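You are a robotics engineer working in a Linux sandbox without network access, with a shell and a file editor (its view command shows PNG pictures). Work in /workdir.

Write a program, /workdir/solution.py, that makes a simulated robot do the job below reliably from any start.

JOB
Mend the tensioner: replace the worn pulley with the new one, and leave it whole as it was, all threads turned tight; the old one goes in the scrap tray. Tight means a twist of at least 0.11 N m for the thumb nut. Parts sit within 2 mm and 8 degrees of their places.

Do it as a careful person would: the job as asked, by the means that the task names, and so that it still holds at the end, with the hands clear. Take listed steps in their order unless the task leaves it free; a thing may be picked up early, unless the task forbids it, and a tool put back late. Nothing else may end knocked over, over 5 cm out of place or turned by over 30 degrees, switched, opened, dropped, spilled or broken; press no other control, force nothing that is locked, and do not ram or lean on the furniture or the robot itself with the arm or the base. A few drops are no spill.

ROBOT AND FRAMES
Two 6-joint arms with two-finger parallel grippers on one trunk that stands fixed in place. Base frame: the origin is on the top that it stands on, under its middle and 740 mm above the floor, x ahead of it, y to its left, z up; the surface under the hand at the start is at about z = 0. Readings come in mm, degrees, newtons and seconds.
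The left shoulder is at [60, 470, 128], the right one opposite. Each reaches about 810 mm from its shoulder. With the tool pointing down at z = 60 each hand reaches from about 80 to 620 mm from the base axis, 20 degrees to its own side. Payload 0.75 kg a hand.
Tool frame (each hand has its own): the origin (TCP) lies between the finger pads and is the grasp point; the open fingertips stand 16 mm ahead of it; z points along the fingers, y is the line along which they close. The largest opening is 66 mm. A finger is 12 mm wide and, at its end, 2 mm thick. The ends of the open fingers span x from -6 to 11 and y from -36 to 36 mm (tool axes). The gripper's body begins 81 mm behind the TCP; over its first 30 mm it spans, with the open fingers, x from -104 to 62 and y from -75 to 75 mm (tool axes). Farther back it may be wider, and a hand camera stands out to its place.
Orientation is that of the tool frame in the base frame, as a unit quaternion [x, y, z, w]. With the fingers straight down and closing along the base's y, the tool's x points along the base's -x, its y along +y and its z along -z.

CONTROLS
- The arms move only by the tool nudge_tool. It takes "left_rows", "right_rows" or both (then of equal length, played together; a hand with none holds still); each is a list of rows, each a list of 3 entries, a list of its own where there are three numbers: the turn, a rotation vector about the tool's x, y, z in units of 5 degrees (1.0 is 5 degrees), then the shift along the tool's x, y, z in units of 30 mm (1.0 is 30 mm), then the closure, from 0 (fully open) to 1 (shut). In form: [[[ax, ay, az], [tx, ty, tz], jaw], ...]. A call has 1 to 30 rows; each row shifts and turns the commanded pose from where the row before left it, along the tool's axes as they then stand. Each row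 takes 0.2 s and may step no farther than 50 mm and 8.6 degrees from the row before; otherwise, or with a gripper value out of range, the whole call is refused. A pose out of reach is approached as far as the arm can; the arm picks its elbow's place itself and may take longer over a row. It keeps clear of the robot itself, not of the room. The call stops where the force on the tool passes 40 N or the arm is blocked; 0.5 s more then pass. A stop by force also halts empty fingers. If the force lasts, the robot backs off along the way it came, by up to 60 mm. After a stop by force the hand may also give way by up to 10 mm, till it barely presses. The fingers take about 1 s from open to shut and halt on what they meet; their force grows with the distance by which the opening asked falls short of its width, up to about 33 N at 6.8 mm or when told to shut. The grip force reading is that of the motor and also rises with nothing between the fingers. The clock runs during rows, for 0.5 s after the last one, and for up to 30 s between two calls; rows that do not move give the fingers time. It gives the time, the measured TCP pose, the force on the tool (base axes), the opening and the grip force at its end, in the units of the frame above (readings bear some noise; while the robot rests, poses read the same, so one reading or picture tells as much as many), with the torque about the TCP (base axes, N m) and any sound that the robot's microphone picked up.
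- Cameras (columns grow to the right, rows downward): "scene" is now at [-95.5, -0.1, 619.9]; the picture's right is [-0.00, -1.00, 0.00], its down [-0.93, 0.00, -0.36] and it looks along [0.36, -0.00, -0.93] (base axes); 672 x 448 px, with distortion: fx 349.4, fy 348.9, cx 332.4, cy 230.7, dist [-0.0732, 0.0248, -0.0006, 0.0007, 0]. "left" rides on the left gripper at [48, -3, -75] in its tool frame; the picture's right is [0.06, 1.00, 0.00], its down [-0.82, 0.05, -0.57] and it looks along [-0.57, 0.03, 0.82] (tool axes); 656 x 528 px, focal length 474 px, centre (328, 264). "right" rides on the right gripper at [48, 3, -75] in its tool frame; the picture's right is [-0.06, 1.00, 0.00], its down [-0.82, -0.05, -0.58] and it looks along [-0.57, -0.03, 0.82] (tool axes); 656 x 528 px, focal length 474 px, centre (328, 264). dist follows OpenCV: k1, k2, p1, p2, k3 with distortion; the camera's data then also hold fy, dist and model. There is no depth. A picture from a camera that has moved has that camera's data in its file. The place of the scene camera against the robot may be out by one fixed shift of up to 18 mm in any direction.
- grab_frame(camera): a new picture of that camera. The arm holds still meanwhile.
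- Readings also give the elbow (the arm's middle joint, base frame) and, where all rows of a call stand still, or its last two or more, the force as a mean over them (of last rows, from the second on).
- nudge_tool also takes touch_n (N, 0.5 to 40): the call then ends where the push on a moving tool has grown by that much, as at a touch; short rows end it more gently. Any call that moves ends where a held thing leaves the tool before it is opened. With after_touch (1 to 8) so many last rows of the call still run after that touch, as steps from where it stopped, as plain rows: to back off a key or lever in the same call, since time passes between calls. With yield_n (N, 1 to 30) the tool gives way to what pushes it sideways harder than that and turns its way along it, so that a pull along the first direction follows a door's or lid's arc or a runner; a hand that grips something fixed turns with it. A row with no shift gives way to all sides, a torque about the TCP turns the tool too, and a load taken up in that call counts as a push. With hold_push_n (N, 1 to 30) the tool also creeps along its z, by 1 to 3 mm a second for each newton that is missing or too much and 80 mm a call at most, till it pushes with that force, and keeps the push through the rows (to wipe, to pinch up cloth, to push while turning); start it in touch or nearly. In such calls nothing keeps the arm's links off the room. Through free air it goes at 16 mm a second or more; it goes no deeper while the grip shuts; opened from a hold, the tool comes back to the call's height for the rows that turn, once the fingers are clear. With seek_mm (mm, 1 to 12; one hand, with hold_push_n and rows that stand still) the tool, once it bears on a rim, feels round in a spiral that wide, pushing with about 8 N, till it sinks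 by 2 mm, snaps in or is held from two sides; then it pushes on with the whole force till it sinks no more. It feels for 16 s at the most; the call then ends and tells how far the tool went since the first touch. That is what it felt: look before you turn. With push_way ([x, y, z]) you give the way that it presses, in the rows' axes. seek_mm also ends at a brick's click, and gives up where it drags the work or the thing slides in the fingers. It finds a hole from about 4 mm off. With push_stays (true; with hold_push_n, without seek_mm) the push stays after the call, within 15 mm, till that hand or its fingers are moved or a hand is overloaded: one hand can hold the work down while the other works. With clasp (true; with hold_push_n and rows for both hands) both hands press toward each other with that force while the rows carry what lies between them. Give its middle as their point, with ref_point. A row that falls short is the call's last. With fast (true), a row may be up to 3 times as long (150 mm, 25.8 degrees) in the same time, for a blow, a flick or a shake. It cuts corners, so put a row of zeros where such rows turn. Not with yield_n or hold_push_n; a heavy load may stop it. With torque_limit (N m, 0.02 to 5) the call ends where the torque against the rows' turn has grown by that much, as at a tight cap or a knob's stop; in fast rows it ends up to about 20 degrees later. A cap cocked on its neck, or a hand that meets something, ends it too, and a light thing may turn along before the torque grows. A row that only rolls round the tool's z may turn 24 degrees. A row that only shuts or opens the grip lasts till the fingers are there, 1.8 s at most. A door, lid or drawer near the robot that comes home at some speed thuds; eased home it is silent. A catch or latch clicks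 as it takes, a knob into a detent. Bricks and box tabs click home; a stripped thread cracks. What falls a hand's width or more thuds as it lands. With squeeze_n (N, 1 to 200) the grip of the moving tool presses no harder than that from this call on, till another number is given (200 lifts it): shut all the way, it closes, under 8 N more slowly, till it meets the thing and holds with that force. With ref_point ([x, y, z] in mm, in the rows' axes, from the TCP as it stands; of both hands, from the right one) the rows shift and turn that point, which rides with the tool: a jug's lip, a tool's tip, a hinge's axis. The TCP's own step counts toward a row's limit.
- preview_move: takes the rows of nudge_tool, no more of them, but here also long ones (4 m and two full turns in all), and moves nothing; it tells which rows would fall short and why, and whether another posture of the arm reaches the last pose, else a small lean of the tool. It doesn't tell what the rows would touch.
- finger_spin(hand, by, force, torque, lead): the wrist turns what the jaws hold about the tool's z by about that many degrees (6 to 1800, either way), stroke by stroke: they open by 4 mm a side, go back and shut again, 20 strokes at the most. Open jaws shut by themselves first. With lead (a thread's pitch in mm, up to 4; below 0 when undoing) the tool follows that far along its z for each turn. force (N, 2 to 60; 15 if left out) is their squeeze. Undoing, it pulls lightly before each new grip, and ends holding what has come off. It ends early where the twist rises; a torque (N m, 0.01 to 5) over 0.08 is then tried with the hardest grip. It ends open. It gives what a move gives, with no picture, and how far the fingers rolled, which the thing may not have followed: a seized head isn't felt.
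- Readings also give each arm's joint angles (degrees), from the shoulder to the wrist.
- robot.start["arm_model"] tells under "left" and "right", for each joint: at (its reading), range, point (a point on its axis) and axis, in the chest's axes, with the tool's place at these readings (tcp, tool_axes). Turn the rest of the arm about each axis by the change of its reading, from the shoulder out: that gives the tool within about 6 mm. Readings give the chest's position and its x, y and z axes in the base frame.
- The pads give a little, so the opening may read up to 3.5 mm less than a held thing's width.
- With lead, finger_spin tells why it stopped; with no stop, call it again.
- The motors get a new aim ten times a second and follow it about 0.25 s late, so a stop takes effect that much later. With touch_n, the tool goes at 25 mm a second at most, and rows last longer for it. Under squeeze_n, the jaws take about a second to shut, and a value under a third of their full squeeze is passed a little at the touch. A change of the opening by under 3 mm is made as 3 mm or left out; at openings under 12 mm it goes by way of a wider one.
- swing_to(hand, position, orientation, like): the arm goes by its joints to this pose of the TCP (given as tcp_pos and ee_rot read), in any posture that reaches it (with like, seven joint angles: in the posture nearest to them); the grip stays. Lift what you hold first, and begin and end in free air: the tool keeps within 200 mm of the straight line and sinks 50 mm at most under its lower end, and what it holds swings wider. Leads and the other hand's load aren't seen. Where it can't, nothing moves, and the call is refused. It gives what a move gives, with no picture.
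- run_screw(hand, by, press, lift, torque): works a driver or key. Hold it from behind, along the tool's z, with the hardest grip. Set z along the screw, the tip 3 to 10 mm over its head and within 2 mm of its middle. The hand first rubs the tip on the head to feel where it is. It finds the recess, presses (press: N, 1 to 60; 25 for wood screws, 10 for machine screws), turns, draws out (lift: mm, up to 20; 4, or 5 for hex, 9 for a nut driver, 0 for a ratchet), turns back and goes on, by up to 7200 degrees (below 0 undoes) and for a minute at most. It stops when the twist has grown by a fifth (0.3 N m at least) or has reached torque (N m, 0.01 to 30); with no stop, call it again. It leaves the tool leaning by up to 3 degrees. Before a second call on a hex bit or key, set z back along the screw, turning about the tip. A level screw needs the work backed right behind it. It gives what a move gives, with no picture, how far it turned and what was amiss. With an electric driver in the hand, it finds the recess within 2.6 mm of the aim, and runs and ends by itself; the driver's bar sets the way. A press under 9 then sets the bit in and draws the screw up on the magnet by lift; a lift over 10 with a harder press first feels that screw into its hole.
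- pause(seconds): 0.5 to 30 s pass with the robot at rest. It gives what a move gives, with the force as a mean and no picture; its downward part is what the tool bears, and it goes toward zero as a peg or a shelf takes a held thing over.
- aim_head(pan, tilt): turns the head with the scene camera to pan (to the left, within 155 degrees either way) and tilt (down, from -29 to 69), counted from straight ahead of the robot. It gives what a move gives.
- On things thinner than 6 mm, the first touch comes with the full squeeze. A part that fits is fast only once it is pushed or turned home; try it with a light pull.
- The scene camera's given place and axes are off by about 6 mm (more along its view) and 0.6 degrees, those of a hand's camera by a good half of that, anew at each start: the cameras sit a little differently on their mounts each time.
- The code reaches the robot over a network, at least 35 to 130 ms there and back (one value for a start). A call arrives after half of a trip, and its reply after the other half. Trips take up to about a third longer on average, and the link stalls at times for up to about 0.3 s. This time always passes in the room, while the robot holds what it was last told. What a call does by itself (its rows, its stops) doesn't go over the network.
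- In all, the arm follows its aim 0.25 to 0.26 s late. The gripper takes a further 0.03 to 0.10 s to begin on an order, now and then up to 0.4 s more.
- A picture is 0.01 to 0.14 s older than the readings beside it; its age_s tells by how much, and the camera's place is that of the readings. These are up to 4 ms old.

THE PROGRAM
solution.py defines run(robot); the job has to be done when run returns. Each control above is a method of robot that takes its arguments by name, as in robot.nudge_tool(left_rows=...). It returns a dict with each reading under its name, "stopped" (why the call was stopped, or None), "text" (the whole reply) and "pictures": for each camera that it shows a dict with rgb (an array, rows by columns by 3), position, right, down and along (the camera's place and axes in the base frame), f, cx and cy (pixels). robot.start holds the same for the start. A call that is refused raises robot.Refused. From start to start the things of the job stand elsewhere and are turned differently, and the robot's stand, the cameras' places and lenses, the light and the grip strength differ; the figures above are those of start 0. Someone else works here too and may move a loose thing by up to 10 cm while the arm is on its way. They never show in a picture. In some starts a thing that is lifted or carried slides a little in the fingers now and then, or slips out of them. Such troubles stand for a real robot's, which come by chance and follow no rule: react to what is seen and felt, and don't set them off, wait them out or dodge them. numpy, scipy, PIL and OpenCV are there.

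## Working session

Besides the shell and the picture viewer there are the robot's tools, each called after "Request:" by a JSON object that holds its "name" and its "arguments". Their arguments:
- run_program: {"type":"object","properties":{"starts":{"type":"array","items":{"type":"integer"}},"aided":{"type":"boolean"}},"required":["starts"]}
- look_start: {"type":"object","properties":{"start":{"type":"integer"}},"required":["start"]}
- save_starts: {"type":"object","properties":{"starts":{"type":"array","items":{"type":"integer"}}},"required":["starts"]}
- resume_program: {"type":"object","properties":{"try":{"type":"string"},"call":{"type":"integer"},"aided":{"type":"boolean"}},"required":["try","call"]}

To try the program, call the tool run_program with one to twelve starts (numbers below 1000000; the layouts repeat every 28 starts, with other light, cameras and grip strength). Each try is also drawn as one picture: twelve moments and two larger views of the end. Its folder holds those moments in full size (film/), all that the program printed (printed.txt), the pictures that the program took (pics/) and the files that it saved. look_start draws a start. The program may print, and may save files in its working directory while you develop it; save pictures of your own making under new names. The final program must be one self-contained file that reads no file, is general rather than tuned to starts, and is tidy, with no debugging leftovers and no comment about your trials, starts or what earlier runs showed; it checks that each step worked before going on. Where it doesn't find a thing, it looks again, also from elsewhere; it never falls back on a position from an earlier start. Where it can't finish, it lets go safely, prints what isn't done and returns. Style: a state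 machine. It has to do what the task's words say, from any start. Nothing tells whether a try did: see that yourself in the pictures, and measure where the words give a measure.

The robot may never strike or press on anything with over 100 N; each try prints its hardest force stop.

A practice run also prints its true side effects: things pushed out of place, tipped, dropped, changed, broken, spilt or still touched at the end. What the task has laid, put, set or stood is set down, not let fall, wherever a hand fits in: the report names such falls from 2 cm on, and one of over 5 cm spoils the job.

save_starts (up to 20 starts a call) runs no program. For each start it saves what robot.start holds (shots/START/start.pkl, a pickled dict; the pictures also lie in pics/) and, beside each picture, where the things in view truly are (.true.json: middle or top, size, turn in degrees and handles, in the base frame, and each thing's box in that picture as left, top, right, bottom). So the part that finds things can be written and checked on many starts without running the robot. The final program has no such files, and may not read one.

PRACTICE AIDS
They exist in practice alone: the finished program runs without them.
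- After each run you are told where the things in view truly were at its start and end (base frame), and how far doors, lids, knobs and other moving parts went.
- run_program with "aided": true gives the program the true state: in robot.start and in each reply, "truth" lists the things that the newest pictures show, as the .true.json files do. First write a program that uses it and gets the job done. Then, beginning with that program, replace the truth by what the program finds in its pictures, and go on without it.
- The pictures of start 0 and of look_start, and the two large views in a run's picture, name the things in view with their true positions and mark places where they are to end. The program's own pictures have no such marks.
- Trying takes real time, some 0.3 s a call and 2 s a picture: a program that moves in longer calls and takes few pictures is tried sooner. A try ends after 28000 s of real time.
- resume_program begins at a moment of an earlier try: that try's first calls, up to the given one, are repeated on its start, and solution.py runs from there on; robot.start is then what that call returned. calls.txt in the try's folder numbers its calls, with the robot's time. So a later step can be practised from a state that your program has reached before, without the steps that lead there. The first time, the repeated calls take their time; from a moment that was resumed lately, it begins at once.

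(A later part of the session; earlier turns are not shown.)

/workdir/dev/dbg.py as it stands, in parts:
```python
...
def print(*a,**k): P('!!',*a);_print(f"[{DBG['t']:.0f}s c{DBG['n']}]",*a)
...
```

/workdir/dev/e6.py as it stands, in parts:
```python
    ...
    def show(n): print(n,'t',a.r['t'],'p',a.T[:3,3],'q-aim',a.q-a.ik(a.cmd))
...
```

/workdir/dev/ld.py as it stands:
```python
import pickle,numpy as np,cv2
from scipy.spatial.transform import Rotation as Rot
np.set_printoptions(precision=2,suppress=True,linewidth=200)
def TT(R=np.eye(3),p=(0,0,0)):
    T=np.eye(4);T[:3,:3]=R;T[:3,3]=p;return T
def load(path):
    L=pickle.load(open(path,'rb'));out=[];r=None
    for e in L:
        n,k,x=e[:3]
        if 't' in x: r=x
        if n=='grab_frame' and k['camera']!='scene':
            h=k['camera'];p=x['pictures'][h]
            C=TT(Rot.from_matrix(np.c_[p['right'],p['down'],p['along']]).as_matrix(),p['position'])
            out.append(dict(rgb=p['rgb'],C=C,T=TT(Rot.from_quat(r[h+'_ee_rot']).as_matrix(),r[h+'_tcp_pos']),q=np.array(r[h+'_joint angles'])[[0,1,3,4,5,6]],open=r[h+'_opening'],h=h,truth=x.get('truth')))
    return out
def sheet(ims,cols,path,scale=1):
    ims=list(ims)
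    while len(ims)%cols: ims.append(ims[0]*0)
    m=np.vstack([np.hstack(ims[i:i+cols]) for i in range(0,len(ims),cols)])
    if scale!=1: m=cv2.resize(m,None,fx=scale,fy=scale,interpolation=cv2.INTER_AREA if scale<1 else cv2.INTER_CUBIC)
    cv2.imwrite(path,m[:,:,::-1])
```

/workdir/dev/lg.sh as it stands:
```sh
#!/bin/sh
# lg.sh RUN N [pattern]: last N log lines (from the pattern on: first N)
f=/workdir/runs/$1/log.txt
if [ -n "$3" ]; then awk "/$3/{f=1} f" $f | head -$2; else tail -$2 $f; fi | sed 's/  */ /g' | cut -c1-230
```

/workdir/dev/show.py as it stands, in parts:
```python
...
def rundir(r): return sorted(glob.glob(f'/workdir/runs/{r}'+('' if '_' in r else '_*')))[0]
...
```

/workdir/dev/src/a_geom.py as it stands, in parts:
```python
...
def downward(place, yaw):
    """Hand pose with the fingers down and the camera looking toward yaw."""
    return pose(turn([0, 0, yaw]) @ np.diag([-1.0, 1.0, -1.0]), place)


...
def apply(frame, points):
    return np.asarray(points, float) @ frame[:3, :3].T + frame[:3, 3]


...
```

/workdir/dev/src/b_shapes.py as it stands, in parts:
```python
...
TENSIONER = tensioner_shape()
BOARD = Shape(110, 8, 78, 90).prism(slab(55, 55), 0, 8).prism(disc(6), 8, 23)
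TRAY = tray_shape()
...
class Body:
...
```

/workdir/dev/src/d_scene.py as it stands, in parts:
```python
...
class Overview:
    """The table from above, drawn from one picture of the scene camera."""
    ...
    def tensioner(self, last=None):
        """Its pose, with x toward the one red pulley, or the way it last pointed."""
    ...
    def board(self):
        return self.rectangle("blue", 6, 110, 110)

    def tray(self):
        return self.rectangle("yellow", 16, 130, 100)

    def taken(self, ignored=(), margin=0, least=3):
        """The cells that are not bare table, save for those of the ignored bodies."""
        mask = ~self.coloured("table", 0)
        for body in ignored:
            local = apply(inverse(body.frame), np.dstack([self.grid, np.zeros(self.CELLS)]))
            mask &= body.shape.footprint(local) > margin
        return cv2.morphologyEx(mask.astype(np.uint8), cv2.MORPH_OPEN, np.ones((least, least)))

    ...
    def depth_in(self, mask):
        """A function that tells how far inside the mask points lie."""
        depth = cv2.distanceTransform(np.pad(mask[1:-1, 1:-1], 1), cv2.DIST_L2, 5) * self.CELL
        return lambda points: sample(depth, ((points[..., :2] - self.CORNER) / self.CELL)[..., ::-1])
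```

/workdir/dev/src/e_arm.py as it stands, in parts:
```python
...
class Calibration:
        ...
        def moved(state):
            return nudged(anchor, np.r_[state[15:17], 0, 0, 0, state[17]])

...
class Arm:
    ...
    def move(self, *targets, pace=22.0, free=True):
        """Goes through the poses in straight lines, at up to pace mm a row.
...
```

```bash
cd /workdir; grep " M \|sound\|jaws" runs/022_start0/log.txt | sed 's/  */ /g' | cut -d']' -f2- | cut -c1-200
```

```text
 M open j 154.3 lead 0.28 t0 -0.03 [0.02 0.01 0.02 0.04 0. ] mean 0.021 p3 0.004 rows -0.047 open 34.3 [22.0, -97.0]
 M free+ j 144.6 lead -0.02 t0 -0.02 [ 0.02 0.01 0.02 -0.04 -0.01] mean -0.003 p3 0.043 rows 0.008 open 34.3 [22.0, -97.0]
 M free- j 164.5 lead 0.05 t0 -0.01 [-0. -0.04 -0.03 -0.01 -0.02] mean -0.019 p3 -0.032 rows 0.004 open 34.3 [22.0, -97.0]
 jaws (0, 10) 20.6 [ 0.1 2.1 -0.8]
 M run j 44.2 lead -0.03 t0 0.04 [ 0.03 -0.03 -0. -0. -0. ] mean -0.001 p3 -0.033 rows 0.004 open 20.6 [-97.0, -97.0]
 jaws (34,) 33.6 [-1.3 1.4 -1.3]
 jaws (0, 18.0) 21.0 [-1.2 3.4 0.1]
 M a j 93.1 lead -0.35 t0 0.08 [ 0.03 0.05 0.01 -0.03 -0.01] mean 0.013 p3 0.024 rows 0.035 open 21.0 [-103.0, -97.0]
 M a j 86.9 lead -0.22 t0 0.07 [-0.01 0.04 0.02 0.04 0.04] mean 0.026 p3 -0.011 rows 0.005 open 21.0 [-109.0, -97.0]
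 M a j 81.0 lead -0.27 t0 0.02 [ 0. 0.03 0.01 0.03 -0.01] mean 0.013 p3 0.042 rows 0.011 open 21.0 [-115.0, -97.0]
 M a j 74.9 lead -0.20 t0 0.05 [ 0.03 0.02 0. -0.01 -0.01] mean 0.006 p3 0.028 rows -0.024 open 21.0 [-121.0, -97.0]
 M a j 68.7 lead -0.03 t0 0.05 [0.08 0.05 0.05 0.02 0.05] mean 0.049 p3 0.072 rows 0.059 open 21.0 [-127.0, -97.0]
 M a j 63.2 lead -0.54 t0 0.14 [0.13 0.08 0.09 0.08 0.09] mean 0.094 p3 0.091 rows 0.101 open 21.0 [-132.0, -97.0]
 M a j 57.0 lead -0.32 t0 0.14 [0.12 0.08 0.11 0.06 0.06] mean 0.084 p3 0.104 rows 0.069 open 21.0 [-136.0, -97.0]
 M a j 51.1 lead -0.40 t0 0.07 [ 0.02 0.02 -0.02 0.02 -0. ] mean 0.008 p3 0.053 rows 0.027 open 21.0 [-136.0, -97.0]
 M a j 44.4 lead 0.31 t0 -0.06 [-0.05 -0.05 -0.05 -0.1 -0.05] mean -0.061 p3 -0.061 rows -0.082 open 20.6 [-136.0, -97.0]
 M a j 38.9 lead -0.16 t0 0.11 [0.08 0.07 0.05 0.02 0.07] mean 0.056 p3 0.026 rows 0.073 open 20.3 [-138.0, -97.0]
 M a j 33.1 lead -0.36 t0 0.19 [0.13 0.15 0.15 0.12 0.12] mean 0.134 p3 0.135 rows 0.155 open 20.3 [-143.0, -97.0]
 M a j 27.5 lead -0.78 t0 0.25 [0.19 0.12 0.13 0.14 0.14] mean 0.142 p3 0.138 rows 0.155 open 20.3 [-147.0, -97.0]
 jaws (34,) 34.3 [ 1.1 -1.3 0.8]
 jaws (0, 200) 19.9 [-0.6 4. -0.2]
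 M b j 94.8 lead -0.75 t0 0.17 [0.19 0.17 0.17 0.21 0.16] mean 0.179 p3 0.179 rows 0.146 open 19.9 [-151.0, -97.0]
 M b j 90.3 lead -1.22 t0 0.41 [0.31 0.26 0.3 0.27 0.27] mean 0.281 p3 0.239 rows 0.259 open 20.3 [-153.0, -97.0]
 M b j 85.0 lead -0.95 t0 0.36 [0.3 0.29 0.31 0.33 0.36] mean 0.317 p3 0.308 rows 0.315 open 20.6 [-153.0, -97.0]
 M b j 79.7 lead -0.67 t0 0.29 [0.21 0.16 0.19 0.21 0.2 ] mean 0.192 p3 0.203 rows 0.188 open 20.6 [-153.0, -97.0]
 M b j 74.9 lead -0.79 t0 0.26 [0.22 0.21 0.25 0.25 0.2 ] mean 0.226 p3 0.241 rows 0.205 open 20.6 [-153.0, -97.0]
 M b j 69.5 lead -0.44 t0 0.16 [0.11 0.13 0.15 0.14 0.14] mean 0.132 p3 0.117 rows 0.134 open 20.6 [-153.0, -97.0]
 M b j 63.8 lead 0.24 t0 0.06 [ 0.05 -0.05 -0.11 -0.14 -0.09] mean -0.065 p3 -0.143 rows -0.066 open 20.3 [-153.0, -97.0]
 M b j 59.9 lead -0.83 t0 0.22 [0.17 0.25 0.21 0.18 0.18] mean 0.199 p3 0.153 rows 0.182 open 19.9 [-153.0, -97.0]
 M b j 55.0 lead -0.98 t0 0.38 [0.35 0.22 0.2 0.16 0.17] mean 0.222 p3 0.189 rows 0.194 open 20.3 [-153.0, -97.0]
 M b j 50.4 lead -1.31 t0 0.35 [0.31 0.31 0.3 0.33 0.28] mean 0.305 p3 0.292 rows 0.291 open 20.6 [-153.0, -97.0]
 M b j 44.9 lead -0.85 t0 0.31 [0.2 0.21 0.22 0.27 0.24] mean 0.227 p3 0.188 rows 0.232 open 20.6 [-153.0, -97.0]
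 M b j 39.6 lead -0.56 t0 0.22 [0.18 0.14 0.14 0.16 0.14] mean 0.149 p3 0.116 rows 0.115 open 20.6 [-153.0, -97.0]
 jaws (34,) 33.9 [ 0.7 -1.9 0.1]
 jaws (0, 200) 20.6 [-0.4 -0.8 -0.3]
 M c j 4.5 lead 0.67 t0 -0.19 [-0.18 -0.17 -0.18 -0.15 -0.19] mean -0.174 p3 -0.161 rows -0.159 open 20.6 [-148.0, -97.0]
 M c j 10.5 lead 0.67 t0 -0.23 [-0.18 -0.21 -0.18 -0.16 -0.09] mean -0.162 p3 -0.158 rows -0.143 open 20.6 [-142.0, -97.0]
 M c j 17.4 lead -0.19 t0 -0.10 [-0.07 -0.09 -0.08 -0.04 -0.09] mean -0.073 p3 -0.028 rows -0.089 open 20.6 [-136.0, -97.0]
 M c j 22.6 lead 0.52 t0 -0.11 [-0.12 -0.13 -0.17 -0.16 -0.08] mean -0.131 p3 -0.111 rows -0.172 open 20.6 [-131.0, -97.0]
 M c j 29.2 lead 0.01 t0 0.04 [-0.01 -0.03 -0.03 -0.04 0.01] mean -0.019 p3 -0.000 rows -0.013 open 20.6 [-124.0, -97.0]
 M c j 35.2 lead -0.02 t0 -0.01 [-0.02 -0.03 -0.05 -0.05 -0.02] mean -0.033 p3 -0.001 rows 0.019 open 20.6 [-118.0, -97.0]
 M c j 41.2 lead 0.01 t0 -0.02 [ 0.01 -0.01 -0.04 -0.06 -0.01] mean -0.023 p3 -0.004 rows 0.000 open 20.6 [-112.0, -97.0]
 M c j 47.1 lead 0.11 t0 0.01 [-0.07 -0.04 -0.05 -0.05 -0.04] mean -0.048 p3 -0.004 rows -0.017 open 20.6 [-105.0, -97.0]
 M c j 53.1 lead 0.08 t0 -0.06 [-0.06 -0.01 -0.01 -0.02 -0. ] mean -0.022 p3 -0.041 rows -0.031 open 20.6 [-99.0, -97.0]
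 M c j 59.1 lead 0.10 t0 -0.03 [-0.03 -0.03 -0.03 -0.04 -0.03] mean -0.032 p3 -0.012 rows 0.009 open 20.6 [-93.0, -97.0]
 M c j 64.6 lead 0.58 t0 -0.07 [-0.11 -0.07 -0.07 -0.05 -0.08] mean -0.078 p3 -0.058 rows -0.071 open 20.6 [-87.0, -97.0]
 M c j 71.4 lead -0.19 t0 0.00 [-0.02 -0.05 -0.04 -0.03 -0.03] mean -0.034 p3 -0.013 rows -0.039 open 20.6 [-81.0, -97.0]
 M c j 76.7 lead 0.51 t0 -0.09 [-0.06 -0.06 -0.11 -0.06 -0.06] mean -0.070 p3 -0.073 rows -0.067 open 20.6 [-75.0, -97.0]
 M c j 83.1 lead 0.03 t0 -0.06 [-0.03 -0.01 -0.05 -0. -0.05] mean -0.029 p3 0.013 rows 0.008 open 20.6 [-68.0, -97.0]
```

```bash
cd /workdir/dev
cat > moved.py <<'E'
#!/usr/bin/env python3
# moved.py RUN name... : when did these things move (aided runs)
import sys,pickle,numpy as np,show
D=pickle.load(open(show.rundir(sys.argv[1])+'/dbg.pkl','rb'));last={}
for v in D['views']:
    for t in v['truth'] or []:
        if 'centre' in t and any(n in t['name'] for n in sys.argv[2:]):
            c=t['centre'][:2]+[t.get('yaw')]
            if t['name'] in last and last[t['name']][0]!=c:
                st=[s[0] for n,s in D['snap'].items() if n<v['n']][-1]
                print(t['name'],last[t['name']],'->',c,'p',v['i'],'c',v['n'],st,v['side'])
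            last[t['name']]=(c,v['i'])
E
python3 moved.py 021_start12 leaflet tray board "tensioner arm"; for s in 0 7 25 17; do echo $s; python3 moved.py 021_start$s leaflet tray board "tensioner arm"; done
```

```text
tensioner leaflet ([363.0, 40.0, -84.0], 40) -> [367.0, 35.0, -85.0] p 41 c 204 set_aside left
scrap tray ([131.0, -249.0, -100.0], 56) -> [131.0, -254.0, -100.0] p 57 c 263 scrap right
spare part board ([133.0, 248.0, -97.0], 60) -> [130.0, 248.0, -97.0] p 61 c 280 pick_up left
0
scrap tray ([150.0, -110.0, -79.0], 51) -> [149.0, -111.0, -79.0] p 52 c 242 scrap left
spare part board ([138.0, 294.0, -103.0], 55) -> [136.0, 294.0, -103.0] p 56 c 257 pick_up left
7
spare part board ([152.0, 317.0, -113.0], 55) -> [152.0, 316.0, -113.0] p 56 c 262 pick_up left
25
tensioner arm ([147.0, -79.0, -50.0], 29) -> [147.0, -80.0, -50.0] p 30 c 153 unscrew right
scrap tray ([157.0, -283.0, -71.0], 51) -> [156.0, -280.0, -71.0] p 52 c 247 scrap right
tensioner arm ([147.0, -80.0, -50.0], 103) -> [147.0, -79.0, -50.0] p 104 c 427 mount right
tensioner arm ([147.0, -79.0, -50.0], 110) -> [147.0, -80.0, -50.0] p 111 c 477 screw_down right
17
tensioner arm ([186.0, 70.0, -91.0], 14) -> [186.0, 70.0, -92.0] p 15 c 68 unscrew left
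scrap tray ([152.0, -133.0, -69.0], 51) -> [150.0, -131.0, -68.0] p 52 c 251 scrap left
```

```bash
cd /workdir/dev; ./lg.sh 021_start12 12 "c19[0-9] p39.*STATE set_aside"; python3 - <<'E'
import pickle,numpy as np
np.set_printoptions(precision=1,suppress=True,linewidth=200)
D=pickle.load(open('/workdir/runs/021_start12/dbg.pkl','rb'))
for e in D['log']:
    if 192<=e['n']<=206 and e['c']!='preview_move':
        f=e['frame'];print(e['n'],e['c'],f[:3,3],'-x:',-f[:3,0],e['x'].get(e['side']+'_force'))
for v in D['views']:
    if v['i']==40: print([t for t in v['truth'] if 'leaflet' in t['name'] or 'arm' in t['name']])
E
python3 show.py 021_start12 1,40,41 3 0.7 0,672,0,528 raw
```

```text
[324s c195 p39] STATE set_aside side plate left
[333s c200 p40] touch True 1.1->1.1 [ 6.5 -5.1 10.5]
[335s c202 p40] jaws (40,) 39.0 [-4.1 -4. 3.3]
[337s c204 p41] locate side plate [248.59 322.65 3.7 ] [-3.16 1.55 -0.07 1.52 2.14 0.66] side p:0.70/150
[337s c204 p41] STATE take_off bearing cover left
[342s c207 p42] sight [-0.04 -0.2 0.22 0.01 -0.02 0.02] tensio:0.94/253 good p:0.98/194 worn p:0.92/213 bearin:0.97/63 other :0.72/57
[342s c207 p42] gauge bearing cover True rise -0.17 yaw 0.0 [ 0.97 63. ]
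[344s c209 p43] sight [ 0.09 -0.06 -0.32 -0.05 0.15 -0.08] tensio:0.89/228 good p:0.99/193 worn p:0.78/181 bearin:0.95/56 other :0.78/58
[344s c209 p43] gauge bearing cover True rise -0.41 yaw 0.0 [ 0.93 56. ]
[344s c209 p43] trim [-0.42 0.81 -0.84 -0.02 -0.08 -0.23]
[348s c212 p43] jaws (0,) 18.8 [ 0.4 -1.5 -0.3]
[350s c214 p44] sight [ 0.12 0.02 0.13 -0.08 -0.01 0. ] bearin:0.93/45 tensio:0.87/189 good p:0.98/155 worn p:0.86/146 other :0.67/58 held [-0.36 0.38 4.3 1.33 0.18 0.01] grip [ 4.7 -0.01 1.11] 1.4 F [ 1. -0.7 -6. ]
192 nudge_tool [160.3  58.4  50.2] -x: [ 0.2 -1.  -0. ] [1.4, -5.2, 1.4]
193 nudge_tool [160.4  58.9  55.9] -x: [ 0.2 -1.  -0. ] [1.9, -2.4, -5.9]
194 grab_frame [160.4  58.9  55.9] -x: [ 0.2 -1.  -0. ] None
195 nudge_tool [159.5  60.2  71.9] -x: [ 0.2 -1.  -0. ] [-1.1, 0.4, -4.9]
197 nudge_tool [252.7 319.4  20. ] -x: [ 0.8 -0.6 -0. ] [0.0, 0.4, 6.3]
198 grab_frame [252.7 319.4  20. ] -x: [ 0.8 -0.6 -0. ] None
199 nudge_tool [253.3 319.7   1.1] -x: [ 0.8 -0.6 -0. ] [-0.1, -0.9, 7.2]
200 nudge_tool [253.3 319.8   1.1] -x: [ 0.8 -0.6  0. ] [6.5, -5.1, 10.5]
201 nudge_tool [251.7 321.    1.2] -x: [ 0.8 -0.6  0. ] [5.8, -4.6, -0.9]
202 nudge_tool [249.3 318.1   1.2] -x: [ 0.8 -0.6  0. ] [-4.1, -4.0, 3.3]
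203 nudge_tool [244.  321.3  36.3] -x: [ 0.8 -0.6  0. ] [0.4, -0.4, -5.5]
204 grab_frame [244.  321.3  36.3] -x: [ 0.8 -0.6  0. ] None
206 nudge_tool [156.2  89.   75.7] -x: [ 0.2 -1.   0. ] [0.0, -1.5, 3.8]
[{'name': 'tensioner arm', 'centre': [148.0, 62.0, 33.0], 'size': [170.0, 84.0, 66.0], 'yaw': -81.0, 'tilt': 0, 'foot_top_z': [0.0, 66.0]}, {'name': 'tensioner leaflet', 'centre': [363.0, 40.0, 133.0], 'size': [420.0, 193.0, 265.0], 'yaw': -84.0, 'tilt': 0, 'foot_top_z': [0.0, 265.0]}]
```

View /tmp/a.png

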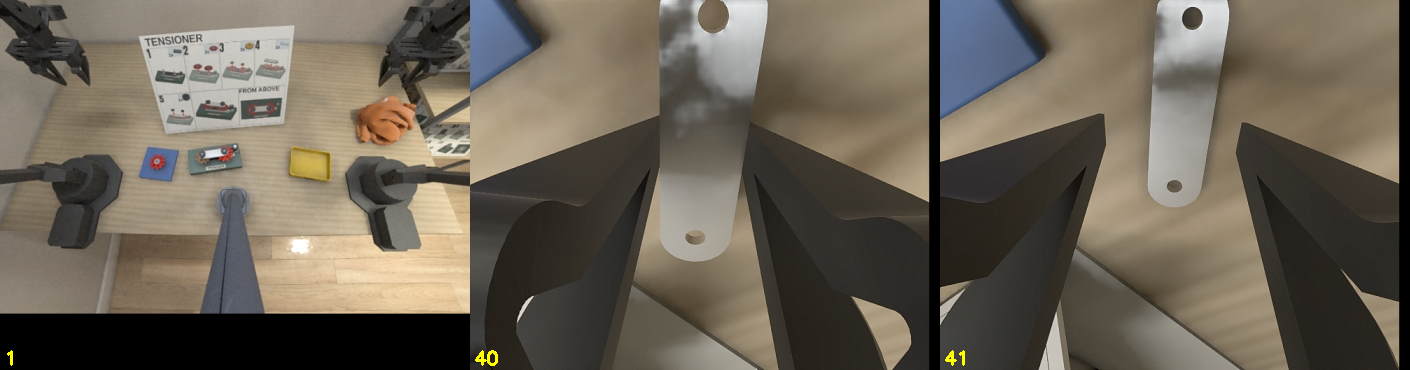

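```bash
cd /workdir/dev; cat vlib.py | head -30; cat > /tmp/t1.py <<'E'
import sys;sys.path.insert(0,'/workdir/dev')
from vlib import *
import pickle,glob
from ld import sheet
ims=[]
for r in ['021_start12','021_start0','021_start5','021_start7','021_start17','021_start25']:
    D=pickle.load(open(f'/workdir/runs/{r}/dbg.pkl','rb'))
    sc=Overview(D['scene'])
    bs=[Body('',TENSIONER,sc.tensioner(np.eye(4))),Body('',BOARD,sc.board()),Body('',TRAY,sc.tray())]
    m=sc.taken(bs,25,17);m0=sc.taken()
    im=np.dstack([m*255,m0*160,m0*160]).astype(np.uint8)[::-1,::-1]
    ims.append(np.ascontiguousarray(im))
    if r.endswith('12'):
        oh=sc.depth_in(m);hand=downward((253,320,0),-37)
        o=apply(hand,[(x,s*y,-97) for x,y in((-112,26),(-70,26),(-25,78),(25,78),(65,10)) for s in(-1,1)]);print(np.c_[o,oh(o)].round())
sheet(ims,3,'/tmp/a.png')
E
python3 /tmp/t1.py
```

```text
import glob,os
for f in sorted(glob.glob(os.path.dirname(os.path.abspath(__file__))+'/src/*.py')): exec(compile(open(f).read(),f,'exec'))
from ld import load,sheet
def pic(v): return dict(rgb=v['rgb'],f=473.8,cx=328.,cy=264.)
NOM={'left':pose(turn(np.degrees([-0.49,-0.4611,1.4597])),[48.3,-3.9,-90.5]),'right':pose(turn(np.degrees([-0.4687,-0.4977,1.5747])),[47.4,2.8,-90.1])}
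def draw(view,bodies,others=(),s=1,crop=None,txt=''):
    im=(255*(view.rgb/255)**.75).astype(np.uint8);im=cv2.resize(im,None,fx=s,fy=s,interpolation=cv2.INTER_CUBIC)
    for b in bodies:
        i,u,n,t=view.find_edges(b,[*bodies,*others],3);p=view.project(apply(b.frame,b.shape.points[i]))
        ok=(abs(((p-u)*n).sum(1))<1.3)&(t>.2)
        for x,o in zip(p,ok): cv2.circle(im,tuple(((x+.5)*s*16-8).round().astype(int).tolist()),20,(0,255,0) if o else (255,0,255),-1,cv2.LINE_AA,4)
    if crop: im=im[crop[2]*s:crop[3]*s,crop[0]*s:crop[1]*s].copy()
    return cv2.putText(im,txt,(5,im.shape[0]-8),0,.7,(255,255,0),2)
def calib(S):
    K=NOM[S[0]['h']];out=[]
    for v in S:
        w=View(pic(v),np.eye(4),K);b=Body('f',finger_shape(v['open']),np.eye(4))
        w.frame=inverse(w.search([b],10,lifts=np.arange(-9,10,1.5),step=1));w.fit([b],{w:[3,3,3,.3,.3,.3]});out.append(np.r_[twist_between(np.eye(4),w.frame),w.support(b)])
    out=np.array(out);return nudged(np.eye(4),np.median(out,0)[:6])@K,out
import pickle
def views(r):
    import show
    d=show.rundir(r);F=show.pics(d);out={}
    for v in pickle.load(open(d+'/dbg.pkl','rb'))['views']: v['file']=F[v['i']-1];out[v['i']]=v
    return out
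def mk(v,frame=None):
    return View(dict(rgb=cv2.imread(v['file'])[:,:,::-1],f=473.8,cx=328.,cy=264.),v['frame'] if frame is None else frame,v['mount'],v['opening'])
[[327. 232.  97.   5.]
 [358. 273.  97.   5.]
 [293. 257.  97.   0.]
 [325. 299.  97.   0.]
 [226. 243.  97.   0.]
 [320. 367.  97.   0.]
 [186. 273.  97.   0.]
 [280. 397.  97.   0.]
 [195. 351.  97.   0.]
 [207. 367.  97.   0.]]
```

View /tmp/a.png

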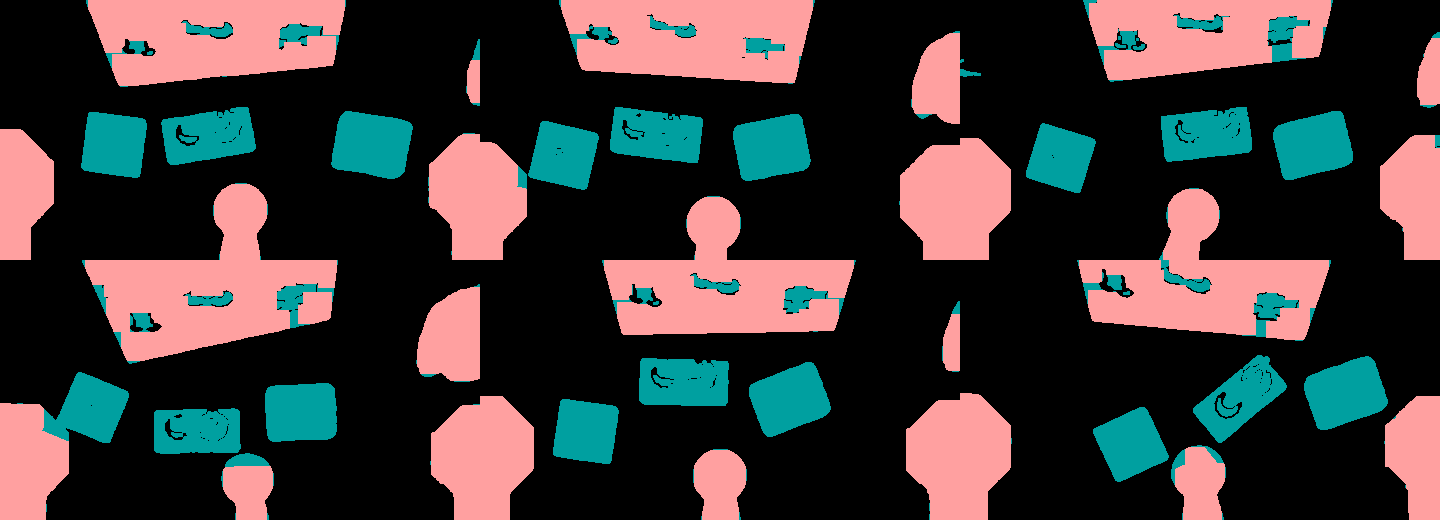

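```bash
cd /workdir; n=$(grep -n "too high" runs/021_start7/log.txt | head -1 | cut -d: -f1); sed -n "$((n-12)),$((n+22))p" runs/021_start7/log.txt | sed 's/  */ /g; s/tensio.*held/held/' | cut -c1-170; echo; n=$(grep -n "get into place" runs/021_start25/log.txt | head -1 | cut -d: -f1); sed -n "$((n-15)),$((n+3))p" runs/021_start25/log.txt | sed 's/  */ /g; s/tensio.*held/held/' | cut -c1-170
```

```text
[470s c346 p76] trim [ 0.65 0.36 -0.04 -1.34 -0.23 0.15]
[471s c348 p77] sight [ 0.03 0.02 -0.14 0.25 -0.18 0.08] side p:0.98/93 held [-0.27 -0.96 16.47 0.7 -0.35 0.52] grip [3.42 0.05 0.5 ] 2.1 F [ 1.2 -1.8 -0.3]
[471s c348 p77] trim [ 0.32 0.41 0.03 -1.24 0.3 -0.52]
[472s c349 p77] trim [ 0.26 0.39 -0.1 -1.41 0.04 0.28]
[473s c350 p77] trim [ 0.42 0.4 -0.07 -1.33 -0.03 -0.04]
[474s c352 p78] sight [-0.09 -0.19 0.05 0.2 -0.18 -0.06] side p:0.99/93 held [ 0.03 -0.88 16.44 0.67 -0.5 0.13] grip [3.41 0.05 0.52] 2.1 F [ 0.7 -1.5 -0.3]
[476s c354 p78] touch False 69.8->63.2 [-1. 4.1 0.3]
[476s c355 p79] sight [ 0.01 0.21 -0.06 -0.02 -0.02 0.08] side p:0.99/93 held [-0.03 0.19 9.94 1.68 -0.45 0.15] grip [3.58 0.05 0.42] 2.2 F [-1. 4.1 0.3]
[481s c359 p79] touch True 55.2->55.1 [0.5 5.2 9.9]
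[483s c361 p79] jaws (40,) 39.8 [-0.4 0.6 -0.7]
[485s c363 p80] sight [ 0.14 0.09 -0.08 0.03 -0.04 0.06] tensio:0.94/237 good p:1.00/132 new pu:1.00/26 side p:1.00/89
[485s c363 p80] gauge side plate True rise 2.46 yaw -0.0 [ 1. 89.]
[485s c363 p80] !! MOUNT: the side plate stands 2.5 mm too high
[485s c363 p80] STATE recover side plate left
[487s c365 p80] STATE take_off side plate left
[489s c368 p81] sight [ 0.23 0.08 0.14 -0.04 0.01 -0.02] tensio:0.92/230 good p:1.00/122 new pu:1.00/31 side p:0.99/93
[489s c368 p81] gauge side plate True rise 2.42 yaw -0.1 [ 0.99 94. ]
[491s c370 p82] sight [-0.07 0.19 0.07 -0.03 -0.01 -0.08] tensio:0.89/200 good p:1.00/110 new pu:0.80/35 side p:0.97/97
[491s c370 p82] gauge side plate True rise 2.21 yaw -0.1 [ 0.97 98. ]
[492s c371 p82] touch False 58.4->52.9 [-0.9 5.5 -0.7]
[494s c373 p82] jaws (0,) 22.8 [ 0.2 -2.1 0.9]
[496s c375 p83] sight [-0.1 -0.12 -0.19 0.1 -0.12 0.06] side p:1.00/94 held [ 0.02 -0.18 7.64 0.15 -0.49 -0.06] grip [ 2.67 0.04 -2.05] 0.6 F [-1.2 -1. -5.3]
[498s c376 p83] STATE mount side plate left
[500s c379 p84] sight [-0.2 -0.18 0.12 0.21 -0.06 0. ] side p:0.97/95 held [-0.61 0.46 28.02 -0.35 -0.03 0.02] grip [ 2.55 0.05 -1.84] 0.6 F [ 0.1 -1.1 3.6]
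[501s c381 p85] sight [-0.09 -0.12 -0.13 0.04 -0.11 0.02] side p:1.00/95 held [ 0.12 -0.3 17.54 -0.26 -0.16 -0.19] grip [ 2.58 0.06 -1.87] 0.6 F [-0.8 -1.4 3. ]
[501s c381 p85] trim [-0.06 -0.26 -1.04 -0.27 0.11 0.19]
[502s c382 p85] trim [-0.4 -0.33 -0.26 -0.46 -0.02 0.21]
[504s c384 p86] sight [-0.14 -0.12 0.1 0.1 -0.1 0.03] side p:1.00/95 held [ 0.31 -0.2 16.86 -0.16 -0.24 0.23] grip [ 2.56 0.06 -1.87] 0.7 F [ 0.8 -0.5 0.1]
[506s c387 p86] touch False 68.0->59.3 [-0.9 3.7 0.4]
[506s c388 p87] sight [ 0.21 0.16 0.02 0.05 -0.01 0.03] side p:0.97/94 held [-0.04 0.6 8.38 1.33 -0.15 0.21] grip [ 2.51 0.05 -2. ] 0.7 F [-0.9 3.7 0.4]
[512s c393 p87] touch True 51.9->50.7 [-0.4 2.3 10.9]
[514s c395 p87] jaws (40,) 39.8 [ 1. -2.4 -0.7]
[516s c397 p88] sight [ 0.05 0.15 -0.22 -0.09 -0.03 -0.04] tensio:0.94/236 good p:1.00/134 new pu:1.00/26 side p:1.00/98
[516s c397 p88] gauge side plate True rise 0.44 yaw -0.1 [ 1. 98.]
[516s c397 p88] STATE pick_up first thumb nut left

[710s c521 p119] sight [ 0.35 0.1 0.04 -0.05 0.06 -0.02] second:0.97/60 held [-0.51 -0.78 25.19 -0.12 -0.11 -0.49] grip [ 1.68 -0.07 2.61] 0.5 F [0. 0.7 2.8]
[712s c523 p120] sight [ 0.08 0.1 -0.07 -0.12 0.06 0. ] second:1.00/60 held [-0.83 -0.66 14.95 -0.04 0.16 -0.41] grip [1.86 0.01 2.36] 0.2 F [-0.4 1.9 4.1]
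[712s c523 p120] trim [ 0.97 1.13 -2.45 0.55 -0.31 0.41]
[713s c524 p120] trim [-0.1 0.63 -0.72 0.55 -0.04 0.25]
[714s c525 p120] trim [-0.07 0.63 -0.74 0.58 0.12 -0.07]
[715s c526 p120] trim [-0.07 0.63 -0.74 0.58 0.12 -0.07]
[716s c527 p120] trim [-0.44 -0.95 -0.62 0.33 0.08 -0.17]
[717s c528 p120] trim [ 0.54 0.33 -0.71 0.53 -0.2 -0.07]
[718s c529 p120] trim [ 0.54 0.33 -0.71 0.53 -0.2 -0.07]
[719s c530 p120] trim [ 0.54 0.33 -0.71 0.53 -0.2 -0.07]
[720s c531 p120] trim [ 0.54 0.33 -0.71 0.53 -0.2 -0.07]
[720s c532 p120] trim [ 0.54 0.33 -0.71 0.53 -0.2 -0.07]
[722s c533 p120] trim [ 0.54 0.33 -0.71 0.53 -0.2 -0.07]
[722s c534 p120] trim [-1.1 -2.11 -0.8 -0.12 0.33 -0.18]
[723s c535 p120] trim [-0.57 -2.29 -0.8 -0.06 0.24 0.08]
[724s c536 p120] !! MOUNT: the right hand does not get into place
[724s c536 p120] STATE recover second thumb nut right
[726s c538 p120] STATE mount second thumb nut right
[728s c541 p121] sight [ 0.11 -0. -0.09 -0.1 0.05 -0.03] second:0.97/60 held [-0.02 -0.08 25.45 0.18 -0.42 0.08] grip [ 1.67 -0.06 2.63] 0.4 F [0.8 1.6 3.8]
```

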